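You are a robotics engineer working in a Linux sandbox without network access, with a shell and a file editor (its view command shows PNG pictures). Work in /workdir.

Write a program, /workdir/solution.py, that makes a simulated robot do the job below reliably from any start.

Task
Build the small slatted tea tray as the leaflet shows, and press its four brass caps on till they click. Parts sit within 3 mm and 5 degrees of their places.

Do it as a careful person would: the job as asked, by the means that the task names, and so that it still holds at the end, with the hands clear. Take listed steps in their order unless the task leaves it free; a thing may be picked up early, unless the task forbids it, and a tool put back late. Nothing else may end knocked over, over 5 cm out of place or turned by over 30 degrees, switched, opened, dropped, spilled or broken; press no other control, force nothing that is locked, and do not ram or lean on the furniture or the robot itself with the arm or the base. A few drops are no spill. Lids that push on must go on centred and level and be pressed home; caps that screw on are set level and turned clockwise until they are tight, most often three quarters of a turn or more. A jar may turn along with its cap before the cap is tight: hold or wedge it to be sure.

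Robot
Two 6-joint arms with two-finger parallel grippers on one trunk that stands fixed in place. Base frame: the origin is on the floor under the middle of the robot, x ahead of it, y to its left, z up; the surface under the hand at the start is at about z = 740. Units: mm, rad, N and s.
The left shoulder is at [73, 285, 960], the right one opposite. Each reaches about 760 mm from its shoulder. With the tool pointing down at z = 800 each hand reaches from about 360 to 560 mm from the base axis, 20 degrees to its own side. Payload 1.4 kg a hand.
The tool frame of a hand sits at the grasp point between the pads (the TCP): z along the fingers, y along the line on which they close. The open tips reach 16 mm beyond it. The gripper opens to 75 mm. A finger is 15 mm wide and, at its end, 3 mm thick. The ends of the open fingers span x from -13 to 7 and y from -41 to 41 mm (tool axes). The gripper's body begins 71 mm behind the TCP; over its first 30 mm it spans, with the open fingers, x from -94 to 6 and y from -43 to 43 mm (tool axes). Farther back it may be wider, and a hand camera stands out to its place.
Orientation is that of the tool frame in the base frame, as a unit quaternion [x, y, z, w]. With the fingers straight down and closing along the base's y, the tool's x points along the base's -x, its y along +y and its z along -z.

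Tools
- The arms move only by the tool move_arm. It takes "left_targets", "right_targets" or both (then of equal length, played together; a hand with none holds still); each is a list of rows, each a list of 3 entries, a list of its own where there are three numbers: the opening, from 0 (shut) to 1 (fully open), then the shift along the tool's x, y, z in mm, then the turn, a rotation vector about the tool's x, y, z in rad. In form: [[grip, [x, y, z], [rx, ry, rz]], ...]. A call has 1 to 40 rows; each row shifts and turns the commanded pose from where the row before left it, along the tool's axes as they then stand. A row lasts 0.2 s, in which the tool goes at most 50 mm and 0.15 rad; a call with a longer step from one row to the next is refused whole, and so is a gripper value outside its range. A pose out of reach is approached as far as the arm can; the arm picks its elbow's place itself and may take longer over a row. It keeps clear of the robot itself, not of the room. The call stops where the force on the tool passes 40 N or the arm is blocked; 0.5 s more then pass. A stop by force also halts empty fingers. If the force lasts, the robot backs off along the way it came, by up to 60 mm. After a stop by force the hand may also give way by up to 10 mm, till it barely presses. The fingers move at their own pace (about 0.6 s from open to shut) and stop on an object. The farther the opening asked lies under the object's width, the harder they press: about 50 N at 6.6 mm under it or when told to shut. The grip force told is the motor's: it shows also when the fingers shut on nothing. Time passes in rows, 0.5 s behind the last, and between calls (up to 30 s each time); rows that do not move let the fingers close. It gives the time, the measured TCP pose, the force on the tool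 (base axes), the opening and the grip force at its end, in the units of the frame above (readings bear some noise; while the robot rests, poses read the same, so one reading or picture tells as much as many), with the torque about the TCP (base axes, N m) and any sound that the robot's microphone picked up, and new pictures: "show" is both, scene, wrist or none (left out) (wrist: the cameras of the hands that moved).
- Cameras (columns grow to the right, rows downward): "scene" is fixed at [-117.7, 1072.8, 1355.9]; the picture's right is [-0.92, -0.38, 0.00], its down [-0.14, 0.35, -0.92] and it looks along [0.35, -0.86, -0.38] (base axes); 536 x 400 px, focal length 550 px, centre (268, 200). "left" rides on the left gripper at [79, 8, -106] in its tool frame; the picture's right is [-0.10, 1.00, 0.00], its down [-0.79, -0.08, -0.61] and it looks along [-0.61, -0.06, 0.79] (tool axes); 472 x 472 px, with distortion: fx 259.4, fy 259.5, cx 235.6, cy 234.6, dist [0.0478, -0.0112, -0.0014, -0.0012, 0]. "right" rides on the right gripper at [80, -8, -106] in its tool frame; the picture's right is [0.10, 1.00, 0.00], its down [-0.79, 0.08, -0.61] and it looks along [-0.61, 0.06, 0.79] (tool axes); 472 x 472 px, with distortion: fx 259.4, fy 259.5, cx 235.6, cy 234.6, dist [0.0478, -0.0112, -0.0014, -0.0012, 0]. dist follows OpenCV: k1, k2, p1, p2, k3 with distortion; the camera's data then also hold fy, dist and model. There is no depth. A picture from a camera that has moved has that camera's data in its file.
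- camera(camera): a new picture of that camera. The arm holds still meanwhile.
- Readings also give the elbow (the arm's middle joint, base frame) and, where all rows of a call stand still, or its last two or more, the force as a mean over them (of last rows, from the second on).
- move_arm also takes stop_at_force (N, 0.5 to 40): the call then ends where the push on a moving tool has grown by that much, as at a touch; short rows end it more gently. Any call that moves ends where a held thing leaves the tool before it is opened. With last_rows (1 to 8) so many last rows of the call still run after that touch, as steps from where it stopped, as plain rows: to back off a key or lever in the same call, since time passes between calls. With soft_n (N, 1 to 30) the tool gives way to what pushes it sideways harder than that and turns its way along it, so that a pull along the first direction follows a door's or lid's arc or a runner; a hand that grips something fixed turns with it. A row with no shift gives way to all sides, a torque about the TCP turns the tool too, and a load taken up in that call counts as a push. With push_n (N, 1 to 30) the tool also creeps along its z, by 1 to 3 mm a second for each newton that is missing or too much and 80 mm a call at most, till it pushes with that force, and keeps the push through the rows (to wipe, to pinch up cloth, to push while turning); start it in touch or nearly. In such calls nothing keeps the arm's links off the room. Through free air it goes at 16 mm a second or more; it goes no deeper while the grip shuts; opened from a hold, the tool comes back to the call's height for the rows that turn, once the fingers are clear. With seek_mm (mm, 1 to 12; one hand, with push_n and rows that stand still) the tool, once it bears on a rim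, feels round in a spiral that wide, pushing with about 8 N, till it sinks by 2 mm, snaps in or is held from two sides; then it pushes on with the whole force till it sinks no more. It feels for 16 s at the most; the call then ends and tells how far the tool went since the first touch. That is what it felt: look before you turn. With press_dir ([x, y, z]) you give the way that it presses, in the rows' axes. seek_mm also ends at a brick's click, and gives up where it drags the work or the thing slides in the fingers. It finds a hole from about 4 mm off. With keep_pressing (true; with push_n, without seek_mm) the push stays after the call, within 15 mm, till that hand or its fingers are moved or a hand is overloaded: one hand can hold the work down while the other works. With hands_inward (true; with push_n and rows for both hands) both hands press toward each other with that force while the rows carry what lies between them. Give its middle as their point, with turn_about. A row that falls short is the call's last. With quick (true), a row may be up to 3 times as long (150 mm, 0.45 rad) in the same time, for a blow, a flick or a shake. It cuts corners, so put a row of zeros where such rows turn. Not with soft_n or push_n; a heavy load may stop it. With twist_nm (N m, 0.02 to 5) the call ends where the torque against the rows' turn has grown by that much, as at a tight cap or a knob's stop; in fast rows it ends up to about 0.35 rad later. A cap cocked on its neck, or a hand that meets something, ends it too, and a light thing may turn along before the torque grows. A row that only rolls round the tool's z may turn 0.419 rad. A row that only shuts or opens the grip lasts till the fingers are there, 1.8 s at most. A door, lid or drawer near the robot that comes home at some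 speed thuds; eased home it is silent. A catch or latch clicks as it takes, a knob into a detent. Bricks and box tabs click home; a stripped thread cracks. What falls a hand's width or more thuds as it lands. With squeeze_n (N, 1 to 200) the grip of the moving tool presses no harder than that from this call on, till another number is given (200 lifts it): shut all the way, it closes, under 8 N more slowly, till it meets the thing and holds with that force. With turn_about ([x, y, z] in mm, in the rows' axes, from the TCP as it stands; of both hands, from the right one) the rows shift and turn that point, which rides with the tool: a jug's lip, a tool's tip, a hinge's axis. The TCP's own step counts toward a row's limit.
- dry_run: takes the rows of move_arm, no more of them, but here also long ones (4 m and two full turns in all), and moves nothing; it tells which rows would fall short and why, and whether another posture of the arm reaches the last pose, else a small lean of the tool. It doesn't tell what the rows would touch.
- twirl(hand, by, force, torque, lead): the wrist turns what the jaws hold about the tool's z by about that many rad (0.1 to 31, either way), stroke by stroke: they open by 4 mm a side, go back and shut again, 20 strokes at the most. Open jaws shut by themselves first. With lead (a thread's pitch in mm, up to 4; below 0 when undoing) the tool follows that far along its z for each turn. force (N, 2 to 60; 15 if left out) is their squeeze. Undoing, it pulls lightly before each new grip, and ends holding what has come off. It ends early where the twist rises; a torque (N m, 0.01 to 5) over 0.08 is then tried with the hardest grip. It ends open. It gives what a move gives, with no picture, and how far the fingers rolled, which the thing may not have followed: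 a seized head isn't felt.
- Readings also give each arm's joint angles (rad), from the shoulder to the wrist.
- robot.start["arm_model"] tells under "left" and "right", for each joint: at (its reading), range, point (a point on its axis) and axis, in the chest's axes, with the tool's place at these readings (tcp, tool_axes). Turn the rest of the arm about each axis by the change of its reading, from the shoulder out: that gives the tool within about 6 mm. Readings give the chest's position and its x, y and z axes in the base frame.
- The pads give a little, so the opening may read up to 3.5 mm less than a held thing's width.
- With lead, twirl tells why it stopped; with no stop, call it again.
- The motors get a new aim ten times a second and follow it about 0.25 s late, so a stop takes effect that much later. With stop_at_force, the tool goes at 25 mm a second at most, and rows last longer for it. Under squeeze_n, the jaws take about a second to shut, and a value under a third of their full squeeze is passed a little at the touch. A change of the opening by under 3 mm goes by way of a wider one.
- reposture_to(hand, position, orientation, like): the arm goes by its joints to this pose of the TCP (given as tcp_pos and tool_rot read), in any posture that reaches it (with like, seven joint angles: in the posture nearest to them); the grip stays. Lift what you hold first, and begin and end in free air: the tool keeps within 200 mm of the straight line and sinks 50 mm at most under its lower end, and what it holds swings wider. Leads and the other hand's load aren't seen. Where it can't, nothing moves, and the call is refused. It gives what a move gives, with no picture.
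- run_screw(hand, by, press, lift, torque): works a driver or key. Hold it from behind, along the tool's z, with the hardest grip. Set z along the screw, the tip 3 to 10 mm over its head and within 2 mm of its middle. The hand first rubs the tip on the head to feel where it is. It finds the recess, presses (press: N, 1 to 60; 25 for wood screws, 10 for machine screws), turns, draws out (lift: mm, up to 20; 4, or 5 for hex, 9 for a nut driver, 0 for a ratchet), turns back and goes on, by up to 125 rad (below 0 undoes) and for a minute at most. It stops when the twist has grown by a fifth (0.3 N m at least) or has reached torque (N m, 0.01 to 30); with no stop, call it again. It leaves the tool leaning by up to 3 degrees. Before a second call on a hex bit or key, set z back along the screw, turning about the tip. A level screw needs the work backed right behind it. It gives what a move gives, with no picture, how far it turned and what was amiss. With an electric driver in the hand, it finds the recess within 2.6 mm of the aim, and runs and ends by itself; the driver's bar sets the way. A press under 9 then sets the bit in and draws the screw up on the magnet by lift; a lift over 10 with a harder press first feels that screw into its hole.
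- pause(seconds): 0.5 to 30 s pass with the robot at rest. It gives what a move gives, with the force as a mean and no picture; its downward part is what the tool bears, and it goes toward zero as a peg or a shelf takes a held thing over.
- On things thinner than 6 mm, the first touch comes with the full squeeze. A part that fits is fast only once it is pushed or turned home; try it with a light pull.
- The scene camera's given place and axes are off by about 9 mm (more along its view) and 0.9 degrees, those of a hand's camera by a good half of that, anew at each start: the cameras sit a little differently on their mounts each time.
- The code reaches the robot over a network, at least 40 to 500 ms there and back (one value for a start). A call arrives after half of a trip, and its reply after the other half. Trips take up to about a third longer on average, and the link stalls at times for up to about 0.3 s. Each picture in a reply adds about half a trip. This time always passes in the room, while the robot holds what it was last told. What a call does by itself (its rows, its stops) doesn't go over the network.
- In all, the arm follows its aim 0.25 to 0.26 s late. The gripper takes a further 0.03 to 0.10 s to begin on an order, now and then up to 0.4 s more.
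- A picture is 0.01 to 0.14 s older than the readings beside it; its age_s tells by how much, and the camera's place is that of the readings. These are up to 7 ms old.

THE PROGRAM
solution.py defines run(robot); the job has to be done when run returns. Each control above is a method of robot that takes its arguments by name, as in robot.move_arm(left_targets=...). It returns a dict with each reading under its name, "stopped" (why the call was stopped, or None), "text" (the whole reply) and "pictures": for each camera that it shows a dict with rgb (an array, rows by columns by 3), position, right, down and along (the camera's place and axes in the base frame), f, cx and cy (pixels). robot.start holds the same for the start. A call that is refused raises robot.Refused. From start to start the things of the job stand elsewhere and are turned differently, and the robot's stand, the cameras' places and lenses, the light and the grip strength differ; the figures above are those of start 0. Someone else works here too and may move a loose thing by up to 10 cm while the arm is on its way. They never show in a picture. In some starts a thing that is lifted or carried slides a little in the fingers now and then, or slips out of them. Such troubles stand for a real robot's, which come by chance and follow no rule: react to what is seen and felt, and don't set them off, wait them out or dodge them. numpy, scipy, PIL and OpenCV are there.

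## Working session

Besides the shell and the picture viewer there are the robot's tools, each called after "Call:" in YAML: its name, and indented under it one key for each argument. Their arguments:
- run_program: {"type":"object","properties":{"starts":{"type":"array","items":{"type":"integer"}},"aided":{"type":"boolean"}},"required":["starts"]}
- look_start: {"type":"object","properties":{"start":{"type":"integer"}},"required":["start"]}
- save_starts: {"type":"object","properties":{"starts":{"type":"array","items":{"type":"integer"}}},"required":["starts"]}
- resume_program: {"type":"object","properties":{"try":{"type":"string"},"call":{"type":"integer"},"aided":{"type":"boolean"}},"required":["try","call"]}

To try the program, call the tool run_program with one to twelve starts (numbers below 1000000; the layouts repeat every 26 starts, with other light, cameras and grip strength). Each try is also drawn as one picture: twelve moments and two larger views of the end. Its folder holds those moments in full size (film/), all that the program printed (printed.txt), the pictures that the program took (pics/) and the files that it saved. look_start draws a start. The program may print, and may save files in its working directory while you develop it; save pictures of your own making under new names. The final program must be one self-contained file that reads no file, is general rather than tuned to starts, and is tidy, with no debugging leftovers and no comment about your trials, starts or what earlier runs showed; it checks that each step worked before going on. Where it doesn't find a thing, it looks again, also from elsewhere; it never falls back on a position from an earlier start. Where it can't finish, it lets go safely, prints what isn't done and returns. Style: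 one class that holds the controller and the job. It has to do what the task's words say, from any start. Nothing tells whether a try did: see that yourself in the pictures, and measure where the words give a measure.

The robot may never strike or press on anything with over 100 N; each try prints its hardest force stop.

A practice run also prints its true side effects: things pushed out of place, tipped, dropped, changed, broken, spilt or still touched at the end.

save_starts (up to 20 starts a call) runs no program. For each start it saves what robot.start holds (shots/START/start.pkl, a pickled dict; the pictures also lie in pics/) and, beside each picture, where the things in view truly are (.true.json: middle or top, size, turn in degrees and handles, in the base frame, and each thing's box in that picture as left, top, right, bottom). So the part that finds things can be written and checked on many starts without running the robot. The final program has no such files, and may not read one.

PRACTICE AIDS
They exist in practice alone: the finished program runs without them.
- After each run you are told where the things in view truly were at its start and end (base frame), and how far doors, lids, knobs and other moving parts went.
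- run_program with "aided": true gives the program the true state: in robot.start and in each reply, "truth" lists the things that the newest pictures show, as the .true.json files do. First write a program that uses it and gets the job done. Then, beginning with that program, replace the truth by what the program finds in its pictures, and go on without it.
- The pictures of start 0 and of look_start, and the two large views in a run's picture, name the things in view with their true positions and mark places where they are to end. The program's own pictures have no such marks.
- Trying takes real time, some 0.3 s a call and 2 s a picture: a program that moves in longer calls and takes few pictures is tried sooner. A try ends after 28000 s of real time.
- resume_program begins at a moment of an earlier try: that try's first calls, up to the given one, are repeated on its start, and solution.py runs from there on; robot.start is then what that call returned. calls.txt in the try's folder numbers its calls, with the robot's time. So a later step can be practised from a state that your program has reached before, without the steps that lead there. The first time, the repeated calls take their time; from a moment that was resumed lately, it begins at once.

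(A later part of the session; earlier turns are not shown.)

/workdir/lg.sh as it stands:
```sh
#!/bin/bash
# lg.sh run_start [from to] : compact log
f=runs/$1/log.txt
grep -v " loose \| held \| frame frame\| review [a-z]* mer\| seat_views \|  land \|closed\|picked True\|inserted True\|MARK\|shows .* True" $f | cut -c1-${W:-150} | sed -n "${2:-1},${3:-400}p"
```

Call:
run_program:
  starts: [7,17,9,14]
  aided: true

```text
start 7: the program ran to its end; ended at 1463 s after 471 calls; force stops 0; side effects: none; picture: runs/034_start7/film.png
truly, at the start (base frame, mm): tea tray frame middle [425.0, 9.0, 773.0], turned -94.0 degrees; small drip pan middle [506.0, -324.0, 759.0], turned -180.0 degrees; tray slat middle [166.0, 300.0, 747.0], turned -90.0 degrees; tray slat middle [271.0, 343.0, 755.0], turned 92.0 degrees; tray slat middle [301.0, 270.0, 755.0], turned -90.0 degrees; tray slat middle [344.0, 270.0, 755.0], turned -90.0 degrees; tray slat middle [387.0, 270.0, 755.0], turned -90.0 degrees; tray slat middle [430.0, 270.0, 755.0], turned -90.0 degrees; notched bearer middle [634.0, 281.0, 749.0], turned -26.0 degrees; end rail middle [267.0, -218.0, 754.0], turned -89.0 degrees; notched bearer middle [495.0, 241.0, 757.0], turned 113.0 degrees; end rail middle [237.0, 0.0, 746.0], turned -33.0 degrees; brass cap middle [296.0, -336.0, 755.0], turned -77.0 degrees; brass cap middle [201.0, -117.0, 747.0], turned -79.0 degrees; brass cap middle [262.0, -109.0, 747.0], turned 79.0 degrees; brass cap middle [313.0, -257.0, 755.0], turned 26.0 degrees
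truly, at the end (base frame, mm): tea tray frame middle [424.0, 9.0, 773.0], turned -94.0 degrees; small drip pan middle [424.0, 8.0, 759.0], turned -94.0 degrees; tray slat middle [415.0, 9.0, 779.0], turned -94.0 degrees; tray slat middle [435.0, 8.0, 779.0], turned -94.0 degrees; tray slat middle [394.0, 10.0, 779.0], turned -94.0 degrees; tray slat middle [457.0, 7.0, 779.0], turned 86.0 degrees; tray slat middle [372.0, 12.0, 779.0], turned 86.0 degrees; tray slat middle [477.0, 5.0, 779.0], turned 86.0 degrees; notched bearer middle [421.0, -52.0, 772.0], turned -4.0 degrees; end rail middle [432.0, 115.0, 792.0], turned -4.0 degrees; notched bearer middle [429.0, 68.0, 772.0], turned 176.0 degrees; end rail middle [416.0, -98.0, 792.0], turned -4.0 degrees; brass cap middle [468.0, -102.0, 805.0], turned -141.0 degrees; brass cap middle [484.0, 112.0, 805.0], turned 7.0 degrees; brass cap middle [380.0, 119.0, 805.0], turned -78.0 degrees; brass cap middle [365.0, -95.0, 805.0], turned -54.0 degrees
Setback: the cap is not where it was
The tray is built.
filled pbbssssssrrcccc 1462.6 471 {'pan': 1, 'bearer': 2, 'slat': 6, 'rail': 2, 'cap': 4}

start 17: the program ran to its end; ended at 1615 s after 577 calls; force stops 0; side effects: none; picture: runs/034_start17/film.png
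truly, at the start (base frame, mm): tea tray frame middle [597.0, 15.0, 773.0], turned -91.0 degrees; small drip pan middle [640.0, -260.0, 759.0], turned -90.0 degrees; tray slat middle [377.0, 105.0, 747.0], turned -92.0 degrees; tray slat middle [458.0, 270.0, 755.0], turned -90.0 degrees; tray slat middle [501.0, 270.0, 755.0], turned -90.0 degrees; tray slat middle [544.0, 270.0, 755.0], turned -90.0 degrees; tray slat middle [425.0, 81.0, 751.0], turned -87.0 degrees; tray slat middle [630.0, 270.0, 755.0], turned -90.0 degrees; notched bearer middle [721.0, 138.0, 755.0], turned 98.0 degrees; end rail middle [483.0, -275.0, 754.0], turned 27.0 degrees; notched bearer middle [786.0, 277.0, 753.0], turned -31.0 degrees; end rail middle [450.0, -455.0, 746.0], turned -166.0 degrees; brass cap middle [381.0, -169.0, 747.0], turned 103.0 degrees; brass cap middle [493.0, 33.0, 747.0], turned -18.0 degrees; brass cap middle [386.0, -60.0, 747.0], turned -150.0 degrees; brass cap middle [732.0, -95.0, 747.0], turned 8.0 degrees
truly, at the end (base frame, mm): tea tray frame middle [441.0, 16.0, 773.0], turned -85.0 degrees; small drip pan middle [442.0, 17.0, 759.0], turned -85.0 degrees; tray slat middle [452.0, 16.0, 779.0], turned 96.0 degrees; tray slat middle [473.0, 19.0, 779.0], turned 95.0 degrees; tray slat middle [389.0, 11.0, 779.0], turned 95.0 degrees; tray slat middle [494.0, 21.0, 779.0], turned 95.0 degrees; tray slat middle [410.0, 13.0, 779.0], turned -85.0 degrees; tray slat middle [431.0, 16.0, 779.0], turned 95.0 degrees; notched bearer middle [436.0, 75.0, 772.0], turned -175.0 degrees; end rail middle [452.0, -91.0, 792.0], turned 5.0 degrees; notched bearer middle [447.0, -44.0, 772.0], turned 5.0 degrees; end rail middle [431.0, 123.0, 792.0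], turned -174.0 degrees; brass cap middle [400.0, -96.0, 805.0], turned 34.0 degrees; brass cap middle [380.0, 117.0, 805.0], turned 167.0 degrees; brass cap middle [503.0, -86.0, 805.0], turned 155.0 degrees; brass cap middle [483.0, 127.0, 805.0], turned 12.0 degrees
The tray is built.
filled pbbssssssrrcccc 1614.7 577 {'pan': 1, 'bearer': 2, 'slat': 6, 'rail': 3, 'cap': 4}

start 9: the program ran to its end; ended at 1748 s after 587 calls; force stops 0; side effects: none; picture: runs/034_start9/film.png
truly, at the start (base frame, mm): tea tray frame middle [439.0, -36.0, 773.0], turned 81.0 degrees; small drip pan middle [590.0, -310.0, 759.0], turned -90.0 degrees; tray slat middle [365.0, 220.0, 755.0], turned -90.0 degrees; tray slat middle [408.0, 220.0, 755.0], turned -90.0 degrees; tray slat middle [451.0, 220.0, 755.0], turned -90.0 degrees; tray slat middle [486.0, 267.0, 755.0], turned 86.0 degrees; tray slat middle [537.0, 220.0, 755.0], turned -90.0 degrees; tray slat middle [580.0, 220.0, 755.0], turned -90.0 degrees; notched bearer middle [623.0, 220.0, 757.0], turned -90.0 degrees; end rail middle [483.0, -310.0, 754.0], turned -90.0 degrees; notched bearer middle [716.0, 276.0, 754.0], turned 133.0 degrees; end rail middle [505.0, -497.0, 746.0], turned 23.0 degrees; brass cap middle [624.0, -85.0, 747.0], turned -49.0 degrees; brass cap middle [576.0, -142.0, 747.0], turned 74.0 degrees; brass cap middle [329.0, -188.0, 747.0], turned 27.0 degrees; brass cap middle [374.0, -481.0, 747.0], turned 77.0 degrees
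truly, at the end (base frame, mm): tea tray frame middle [440.0, -36.0, 773.0], turned 81.0 degrees; small drip pan middle [439.0, -35.0, 759.0], turned -99.0 degrees; tray slat middle [493.0, -44.0, 779.0], turned -99.0 degrees; tray slat middle [410.0, -30.0, 779.0], turned 81.0 degrees; tray slat middle [471.0, -42.0, 779.0], turned -99.0 degrees; tray slat middle [451.0, -37.0, 779.0], turned -99.0 degrees; tray slat middle [389.0, -27.0, 779.0], turned 81.0 degrees; tray slat middle [430.0, -35.0, 779.0], turned -99.0 degrees; notched bearer middle [450.0, 23.0, 772.0], turned 171.0 degrees; end rail middle [423.0, -141.0, 792.0], turned 171.0 degrees; notched bearer middle [431.0, -95.0, 772.0], turned 171.0 degrees; end rail middle [457.0, 70.0, 792.0], turned -9.0 degrees; brass cap middle [508.0, 61.0, 805.0], turned 31.0 degrees; brass cap middle [474.0, -150.0, 805.0], turned 81.0 degrees; brass cap middle [372.0, -134.0, 805.0], turned -42.0 degrees; brass cap middle [405.0, 78.0, 805.0], turned -127.0 degrees
Setback: the slat has left the fingers
Setback: the slat has left the fingers
Setback: the cap is not where it was
The tray is built.
filled pbbssssssrrcccc 1747.8 587 {'pan': 1, 'bearer': 2, 'slat': 6, 'rail': 2, 'cap': 4}

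start 14: the program ran to its end; ended at 2329 s after 801 calls; force stops 0; side effects: none; picture: runs/034_start14/film.png
truly, at the start (base frame, mm): tea tray frame middle [563.0, 35.0, 773.0], turned 8.0 degrees; small drip pan middle [582.0, -291.0, 759.0], turned 0.0 degrees; tray slat middle [362.0, 156.0, 755.0], turned -95.0 degrees; tray slat middle [408.0, 270.0, 755.0], turned -90.0 degrees; tray slat middle [451.0, 270.0, 755.0], turned -90.0 degrees; tray slat middle [494.0, 270.0, 755.0], turned -90.0 degrees; tray slat middle [537.0, 270.0, 755.0], turned -90.0 degrees; tray slat middle [580.0, 270.0, 755.0], turned -90.0 degrees; notched bearer middle [623.0, 270.0, 757.0], turned -90.0 degrees; end rail middle [379.0, -395.0, 752.0], turned 145.0 degrees; notched bearer middle [710.0, 300.0, 754.0], turned -138.0 degrees; end rail middle [447.0, -161.0, 754.0], turned 180.0 degrees; brass cap middle [321.0, -76.0, 747.0], turned -174.0 degrees; brass cap middle [316.0, -150.0, 747.0], turned 89.0 degrees; brass cap middle [331.0, -263.0, 747.0], turned -118.0 degrees; brass cap middle [599.0, -109.0, 747.0], turned -68.0 degrees
truly, at the end (base frame, mm): tea tray frame middle [442.0, -6.0, 773.0], turned -7.0 degrees; small drip pan middle [441.0, -6.0, 759.0], turned -7.0 degrees; tray slat middle [436.0, -59.0, 779.0], turned -7.0 degrees; tray slat middle [444.0, 3.0, 779.0], turned 173.0 degrees; tray slat middle [438.0, -38.0, 779.0], turned 173.0 degrees; tray slat middle [446.0, 25.0, 779.0], turned 173.0 degrees; tray slat middle [447.0, 46.0, 779.0], turned 173.0 degrees; tray slat middle [463.0, 43.0, 793.0], turned 6.0 degrees; notched bearer middle [501.0, -14.0, 772.0], turned -97.0 degrees; end rail middle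 [379.0, -395.0, 752.0], turned 145.0 degrees; notched bearer middle [382.0, 1.0, 772.0], turned 83.0 degrees; end rail middle [518.0, -183.0, 754.0], turned -176.0 degrees; brass cap middle [326.0, -111.0, 747.0], turned -131.0 degrees; brass cap middle [316.0, -150.0, 747.0], turned 89.0 degrees; brass cap middle [331.0, -263.0, 747.0], turned -118.0 degrees; brass cap middle [599.0, -109.0, 747.0], turned -68.0 degrees
Setback: the slat has left the fingers
Setback: the slat has left the fingers
Setback: the left arm stopped: stopped in row 13 (left hand): the held thing left the tool; the commanded pose is now the measured one
Setback: the slat has been moved
Setback: the slat has been moved
Setback: no slat is in sight
Setback: no slat is in sight
Setback: the frame is not where it was
Setback: the frame is not where it was
Setback: the frame is not where it was
Setback: the frame is not where it was
Setback: the frame is not where it was
Not done. Still to be set in: rail, rail, cap, cap, cap, cap
filled pbbssssss------ 2328.9 801 {'pan': 1, 'bearer': 5, 'slat': 6, 'rail': 5}
```

```bash
cd /workdir && W=170 ./lg.sh 034_start14 | sed -n '1,175p'
```

```text
[50 143s] STOCK pan[581, -298, 744]:0.92 slat[362, 159, 746]:1.07 slat[451, 275, 748]:1.07 slat[540, 273, 746]:1.07 slat[496, 273, 746]:1.05 slat[410, 273, 745]:1.04 rail
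[50 143s] frame [563.   35.9 739.8] 7.4
[50 143s] GRASP slat left cost 3.7 direct False at [362.5 158.7 745.5] tool [25.  -0.  21.3] lean 0.0 side 0.0
[58 180s] PUT DOWN slat
[68 216s] IDENTIFY cap [319.3 -74.1 739.6] -0.0 | err [-1.7  1.9 -0.4]
[68 216s] GRASP cap left cost 5.7 direct False at [319.3 -74.1 739.6] tool [ 0.   0.  19.1] lean 0.0 side 0.0
[78 246s] PUT DOWN cap
[83 256s] DRAG to [427.6  -6.7 739.8] -10.0
[83 256s] GRASP frame left cost 0.0 direct None at [563.   35.9 739.8] tool [-31.9  70.   45. ] lean -12.0 side 0.0
[94 283s] GRASP pan right cost 0.4 direct True at [ 581.4 -297.9  744. ] tool [-2.8  0.  23.1] lean -18.0 side 0.0
[104 304s] INSERT pan [0.  0.  7.5] q [0.67, 0.85, 1.27, 0.79, -0.18, -0.7]
[111 322s]   enter pan #0 shift [ 1.6 -2.5] depth 14.6 F [1. 2. 0.]
[112 326s]   lowered [ 0.4 -0.2  3.5] F [ 2.  1. -1.]
[112 326s]   release at [ 2.  -2.6  3.5] [ 0.1  0.  -0.2]
[118 344s]   REVIEW pan [0.  0.  7.5] True True
[123 371s] IDENTIFY bearer [624.5 273.  749.7] 90.0 | err [1.3 2.9 1.7]
[123 371s] GRASP bearer left cost 3.4 direct True at [624.5 273.  749.7] tool [24.7  1.3 19.1] lean -23.0 side 16.0
[135 397s] INSERT bearer [60.  0. 23.] q [-0.55, 1.09, 0.85, 0.99, -0.35, -1.11]
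[142 418s]   enter bearer #0 shift [ 1.1 -0.8] depth 9.0 F [ 3. -2. -0.]
[143 421s]   lowered [-0.3 -1.9  6. ] F [ 4. -2. -1.]
[149 438s]   enter bearer #1 shift [ 0.5 -1.3] depth 10.6 F [ 6. -4. -0.]
[150 441s]   lowered [-0.8 -1.3  5.2] F [-7.  4. -1.]
[158 461s]   enter bearer #2 shift [ 0.7 -0.9] depth 6.3 F [-4.  2. -1.]
[159 464s]   lowered [-0.  -1.1  3.4] F [ 6. -4.  0.]
[159 464s]   release at [-0.4 -0.9  3.4] [-0.2  0.1 -0.3]
[165 481s]   REVIEW bearer [60.  0. 23.] True True
[169 503s] IDENTIFY bearer [711.6 303.5 747.3] 41.0 | err [2.1 3.4 2.2]
[169 503s] GRASP bearer left cost 3.7 direct True at [711.6 303.5 747.3] tool [-27.    0.6  18.5] lean -41.0 side -8.0
[180 524s] INSERT bearer [-60.   0.  23.] q [-0.52, 0.57, 1.91, 0.28, -0.71, -1.05]
[187 546s]   enter bearer #0 shift [ 0.4 18.6] depth 1.7 F [2. 1. 6.]
[194 564s]   enter bearer #1 shift [ 2.1 -1. ] depth 11.9 F [ 0. -0.  2.]
[195 567s]   lowered [ 1.2 -0.4  1.7] F [-2.  1. -2.]
[195 567s]   release at [-2.4 -0.5  1.8] [ -17.4  -11.6 -178.5]
[201 586s]   REVIEW bearer [-60.   0.  23.] True True
[201 586s] GRASP slat left cost 0.2 direct True at [410.9 419.7 740.9] tool [26.9 -0.  22. ] lean -12.0 side 0.0
[210 605s] INSERT slat [  0.  -52.5  32. ] q [-0.8, 1.01, 0.98, 0.96, 0.16, 0.66]
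[216 621s]   enter slat #0 shift [1.3 1.9] depth 14.3 F [-1.  2.  1.]
[217 623s]   lowered [2.  1.3 0.2] F [ 1. -0. -1.]
[217 623s]   release at [ 0.5 -0.3  0.2] [  47.2  -10.6 -173.2]
[223 643s]   REVIEW slat [  0.  -52.5  32. ] True True
[223 643s] GRASP slat left cost 0.0 direct True at [451.4 274.8 748.1] tool [-25.    0.   21.3] lean 0.0 side 0.0
[232 661s] PRINT Setback: the slat has left the fingers
[232 661s]    at check_grip:1545 < observe_held:1532 < pick:1738 < fetch:2007 < fill_seats:2033 < build:2045
[234 664s] LOOK ROUND
[253 724s] STOCK slat[453, 269, 746]:1.07 slat[540, 272, 746]:1.07 slat[496, 273, 746]:1.06 slat[583, 272, 746]:1.04 slat[409, 273, 746]:1.03 cap[598, -109, 740]:1.00 rai
[253 724s] frame [442.1  -6.4 737.4] -6.6
[253 724s] GRASP slat left cost 0.1 direct True at [539.5 272.4 746.2] tool [-25.9   0.   21.7] lean -6.0 side 0.0
[263 755s] INSERT slat [ 0.  52.5 32. ] q [-0.61, 0.85, 1.3, 0.88, 0.1, 0.5]
[272 778s]   enter slat #0 shift [ 1.5 -1. ] depth 11.8 F [ 1. -0.  4.]
[273 780s]   lowered [-0.2 -0.6  2.2] F [-1. -0. -1.]
[273 780s]   release at [ 1.5 -1.9  2.4] [-0.1 -0.5 -0.2]
[279 801s]   REVIEW slat [ 0.  52.5 32. ] True True
[279 801s] GRASP slat left cost 0.2 direct True at [452.9 268.6 746.3] tool [-26.9   0.   22. ] lean -12.0 side 0.0
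[289 820s] INSERT slat [  0.  -31.5  32. ] q [-0.77, 0.96, 1.08, 0.93, 0.17, 0.65]
[300 848s]   enter slat #0 shift [ 1.4 -0.6] depth 13.2 F [-2.  2.  6.]
[301 850s]   lowered [ 0.4 -0.5  2.3] F [ 3. -3.  1.]
[301 850s]   release at [ 1.7 -1.1  2.2] [ 0.1  0.1 -0.1]
[307 872s]   REVIEW slat [  0.  -31.5  32. ] True True
[307 872s] GRASP slat left cost 0.0 direct True at [496.2 272.6 746.3] tool [-25.    0.   21.3] lean 0.0 side 0.0
[315 887s] INSERT slat [ 0.  31.5 32. ] q [-0.62, 1.0, 1.03, 1.09, 0.03, 0.5]
[322 907s]   enter slat #0 shift [ 1.4 -1.1] depth 13.7 F [ 2. -3.  4.]
[323 909s]   lowered [-1.  -0.6  0.7] F [ 3. -2. -1.]
[323 909s]   release at [ 0.5 -2.   0.7] [ 0.   0.  -0.1]
[329 931s]   REVIEW slat [ 0.  31.5 32. ] True True
[329 931s] GRASP slat left cost 0.0 direct True at [409.4 273.2 746.1] tool [-25.9   0.   21.7] lean -6.0 side 0.0
[339 951s] INSERT slat [  0.  -10.5  32. ] q [-0.71, 0.98, 1.02, 1.02, 0.09, 0.6]
[346 971s]   enter slat #0 shift [0.9 1. ] depth 14.7 F [ 3. -4.  4.]
[347 973s]   lowered [-0.1  0.1 -0.1] F [-0. -0. -1.]
[347 973s]   release at [0.9 1.  0. ] [-0.  -0.2 -0. ]
[353 995s]   REVIEW slat [  0.  -10.5  32. ] True True
[353 995s] GRASP slat left cost 0.5 direct True at [582.6 272.2 746.1] tool [-25.    0.   21.3] lean 0.0 side 0.0
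[362 1013s] PRINT Setback: the slat has left the fingers
[362 1013s]    at check_grip:1545 < observe_held:1532 < pick:1738 < fetch:2007 < fill_seats:2033 < build:2045
[364 1016s] LOOK ROUND
[383 1077s] STOCK cap[598, -109, 740]:1.00 rail[380, -398, 738]:0.99 slat[598, 271, 744]:0.97 rail[445, -163, 746]:0.93 cap[326, -262, 742]:0.86 cap[324, -110, 741]:0.79 
[383 1077s] frame [441.1  -6.4 738.7] -7.3
[383 1077s] GRASP slat left cost 0.8 direct True at [597.9 271.  743.7] tool [25.9  1.3 21.5] lean -6.0 side 8.0
[393 1112s] INSERT slat [ 0.  10.5 32. ] q [-0.68, 0.93, 1.15, 0.95, 0.07, 0.55]
[394 1115s] REGAIN
[396 1116s] call reposture_to time_s: 1116.7 | left_tcp_pos: [424.3, 24.9, 899.2] | left_tool_rot: [0.14, 0.986, 0.036, 0.085] | left_co
[396 1116s]    at play:1221 < travel:1294 < insert:1855 < fetch:2011 < fill_seats:2033 < build:2045
[398 1120s] LOOK ROUND
[417 1182s] STOCK rail[381, -398, 738]:1.01 cap[598, -109, 740]:1.00 rail[449, -160, 741]:0.92 cap[327, -261, 742]:0.86 cap[312, -151, 742]:0.79 cap[324, -110, 741]:0.78
[417 1182s] frame [441.3  -6.7 737.6] -7.1
[421 1208s]   REVIEW slat [ 0.  10.5 32. ] True False
[421 1208s] GRASP slat right cost 6.0 direct False at [442.  -18.5 771.1] tool [-26.9   1.3  21.7] lean -12.0 side -8.0
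[422 1215s] PRINT Setback: the slat has been moved
[422 1215s]    at grasp:1716 < pick:1737 < fetch:2007 < fill_seats:2033 < build:2045
[423 1217s] LOOK ROUND
[442 1278s] STOCK rail[380, -398, 738]:1.01 cap[597, -110, 740]:1.00 rail[449, -160, 741]:0.92 cap[327, -261, 741]:0.86 cap[324, -110, 742]:0.79 cap[312, -151, 742]:0.76
[442 1278s] frame [441.1  -6.3 738.7] -7.2
[446 1309s]   REVIEW slat [ 0.  10.5 32. ] True False
[446 1309s] GRASP slat left cost 5.6 direct False at [440.4  -2.1 772. ] tool [-24.1   2.1  19.7] lean 6.0 side -16.0
[447 1315s] PRINT Setback: the slat has been moved
[447 1315s]    at grasp:1716 < pick:1737 < fetch:2007 < fill_seats:2033 < build:2045
[448 1317s] LOOK ROUND
[467 1378s] STOCK cap[598, -109, 741]:1.00 rail[380, -398, 738]:1.00 rail[449, -160, 742]:0.92 cap[327, -261, 742]:0.86 cap[324, -110, 741]:0.82 cap[312, -152, 742]:0.71
[467 1378s] frame [441.7  -5.5 738.3] -7.0
[471 1408s]   REVIEW slat [ 0.  10.5 32. ] False False
[471 1408s] PRINT Setback: no slat is in sight
[471 1408s]    at fill_seats:2031 < build:2045
[472 1411s] LOOK ROUND
[491 1475s] STOCK rail[381, -398, 738]:1.00 cap[598, -109, 740]:0.98 rail[449, -160, 741]:0.91 cap[327, -261, 742]:0.86 cap[324, -109, 741]:0.84 cap[312, -151, 742]:0.79
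[491 1475s] frame [441.1  -5.9 738. ] -7.2
[495 1503s]   REVIEW slat [ 0.  10.5 32. ] False False
[495 1503s] PRINT Setback: no slat is in sight
[495 1503s]    at fill_seats:2031 < build:2045
[496 1507s] LOOK ROUND
[515 1568s] STOCK rail[381, -398, 739]:1.00 rail[449, -160, 742]:0.93 cap[596, -109, 738]:0.83 cap[327, -261, 741]:0.83 cap[324, -110, 741]:0.80 cap[312, -152, 742]:0.72
[515 1568s] frame [441.4  -6.2 738.1] -7.1
[519 1596s]   REVIEW slat [ 0.  10.5 32. ] True False
[519 1596s] GRASP slat left cost 6.1 direct False at [443.8 -17.7 770.7] tool [-40.    2.2  20.3] lean 0.0 side -16.0
[530 1624s] PUT DOWN slat
[536 1634s] GRASP slat left cost 0.2 direct True at [463.2 127.5 738.7] tool [-26.9   0.   22. ] lean -12.0 side 0.0
[544 1647s] INSERT slat [ 0.  10.5 32. ] q [-0.7, 0.85, 1.3, 0.81, 0.15, 0.58]
[553 1669s]   enter slat #0 shift [0.4 0.5] depth 15.3 F [ 2. -4.  5.]
[554 1671s]   lowered [ 0.8 -1.6  0.8] F [ 2. -2. -1.]
[554 1671s]   release at [ 1.6 -1.1  1.1] [-0.3 -0.5  0.2]
[560 1693s]   REVIEW slat [ 0.  10.5 32. ] True True
[560 1693s] GRASP rail right cost 2.5 direct True at [ 448.9 -160.5  741.9] tool [-5.3  0.  17.5] lean -36.0 side 0.0
[569 1715s] INSERT rail [107.   0.  46.] q [0.41, 1.07, 0.87, 0.84, 0.57, 1.01]
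[573 1725s] PRINT Setback: the frame is not where it was
[573 1725s]    at observe_frame:1526 < insert:1867 < fetch:2011 < fill_seats:2033 < build:2045
[574 1727s] PUT DOWN rail
[580 1739s] LOOK ROUND
[599 1800s] STOCK cap[598, -109, 741]:1.00 rail[380, -398, 738]:1.00 rail[571, -187, 746]:0.94 cap[326, -261, 742]:0.87 cap[324, -110, 741]:0.78 cap[312, -152, 742]:0.71
[599 1800s] frame [440.6  -6.4 739.4] -7.3
[599 1800s] GRASP rail right cost 3.0 direct True at [ 570.5 -187.1  745.7] tool [24.5 -0.  17.9] lean -30.0 side 0.0
[610 1831s] INSERT rail [107.   0.  46.] q [0.41, 1.09, 0.81, 0.97, 0.48, 1.05]
[618 1852s]   enter rail #0 shift [-1.  -0.4] depth 7.3 F [3. 0. 5.]
[619 1856s]   lowered [ 0.5  0.4 11.4] F [-6. -3. -1.]
[627 1873s]   enter rail #1 shift [1.9 0.6] depth -0.2 F [7. 1. 8.]
[633 1887s]   enter rail #2 shift [-5.5  1. ] depth -0.1 F [8. 3. 8.]
[640 1903s]   enter rail #3 shift [-1.2 -0.3] depth 8.4 F [-2. -2.  4.]
[641 1906s]   lowered [ 0.9 -0.6 10.9] F [3. 0. 2.]
[649 1924s]   enter rail #4 shift [-1.5 -0.6] depth 8.4 F [-2. -1.  4.]
[650 1926s]   lowered [ 0.9 -0.1 11.6] F [-9. -3. -1.]
[651 1927s]   inserted False
[651 1927s] PUT DOWN rail
[656 1938s] GRASP rail right cost 2.6 direct True at [ 524.2 -202.1  748.6] tool [ 5.3 -0.  17.5] lean -36.0 side 0.0
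[664 1951s] INSERT rail [107.   0.  46.] q [0.41, 1.06, 0.89, 0.83, 0.56, 1.01]
[668 1960s] PRINT Setback: the frame is not where it was
[668 1960s]    at observe_frame:1526 < insert:1867 < fetch:2011 < fill_seats:2033 < build:2045
[669 1962s] PUT DOWN rail
[675 1974s] LOOK ROUND
[694 2034s] STOCK rail[381, -398, 738]:1.01 cap[598, -109, 741]:1.00 cap[326, -261, 742]:0.89 rail[535, -182, 745]:0.87 cap[324, -109, 741]:0.79 cap[312, -151, 742]:0.72
[694 2034s] frame [440.4  -5.9 739.3] -7.3
[694 2034s] GRASP rail right cost 3.1 direct True at [ 535.1 -181.8  744.6] tool [ 5.3 -0.  17.5] lean -36.0 side 0.0
[705 2066s] INSERT rail [107.   0.  46.] q [0.41, 1.06, 0.89, 0.84, 0.56, 1.01]
[709 2074s] PRINT Setback: the frame is not where it was
[709 2074s]    at observe_frame:1526 < insert:1867 < fetch:2011 < fill_seats:2033 < build:2045
[710 2077s] PUT DOWN rail
[717 2091s] LOOK ROUND
[736 2152s] STOCK cap[597, -109, 740]:1.00 rail[381, -398, 739]:0.99 rail[552, -196, 746]:0.89 cap[327, -262, 741]:0.86 cap[324, -110, 741]:0.80 cap[312, -151, 742]:0.75
[736 2152s] frame [440.8  -6.  739.4] -7.2
[736 2152s] GRASP rail right cost 3.2 direct True at [ 552.1 -195.6  745.7] tool [25.3 -0.  17.5] lean -36.0 side 0.0
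[747 2184s] INSERT rail [107.   0.  46.] q [0.38, 1.01, 0.98, 0.81, 0.57, 1.04]
[751 2194s] PRINT Setback: the frame is not where it was
[751 2194s]    at observe_frame:1526 < insert:1867 < fetch:2011 < fill_seats:2033 < build:2045
[752 2196s] PUT DOWN rail
[758 2208s] LOOK ROUND
[777 2268s] STOCK rail[380, -399, 739]:1.01 cap[598, -109, 740]:1.00 rail[518, -176, 744]:0.92 cap[327, -261, 741]:0.86 cap[324, -110, 741]:0.75 cap[312, -152, 742]:0.73
[777 2268s] frame [440.6  -6.5 739.6] -7.2
[777 2268s] GRASP rail right cost 3.0 direct True at [ 517.6 -176.1  744. ] tool [-6.  0. 17.] lean -42.0 side 0.0
[789 2302s] INSERT rail [107.   0.  46.] q [0.38, 1.0, 1.05, 0.67, 0.65, 0.99]
[793 2311s] PRINT Setback: the frame is not where it was
[793 2311s]    at observe_frame:1526 < insert:1867 < fetch:2011 < fill_seats:2033 < build:2045
[794 2313s] PUT DOWN rail
[801 2329s] PRINT Not done. Still to be set in: rail, rail, cap, cap, cap, cap
[801 2329s] MEM 398 cpu 262
[801 2329s] PRINT filled pbbssssss------ 2328.9 801 {'pan': 1, 'bearer': 5, 'slat': 6, 'rail': 5}
```

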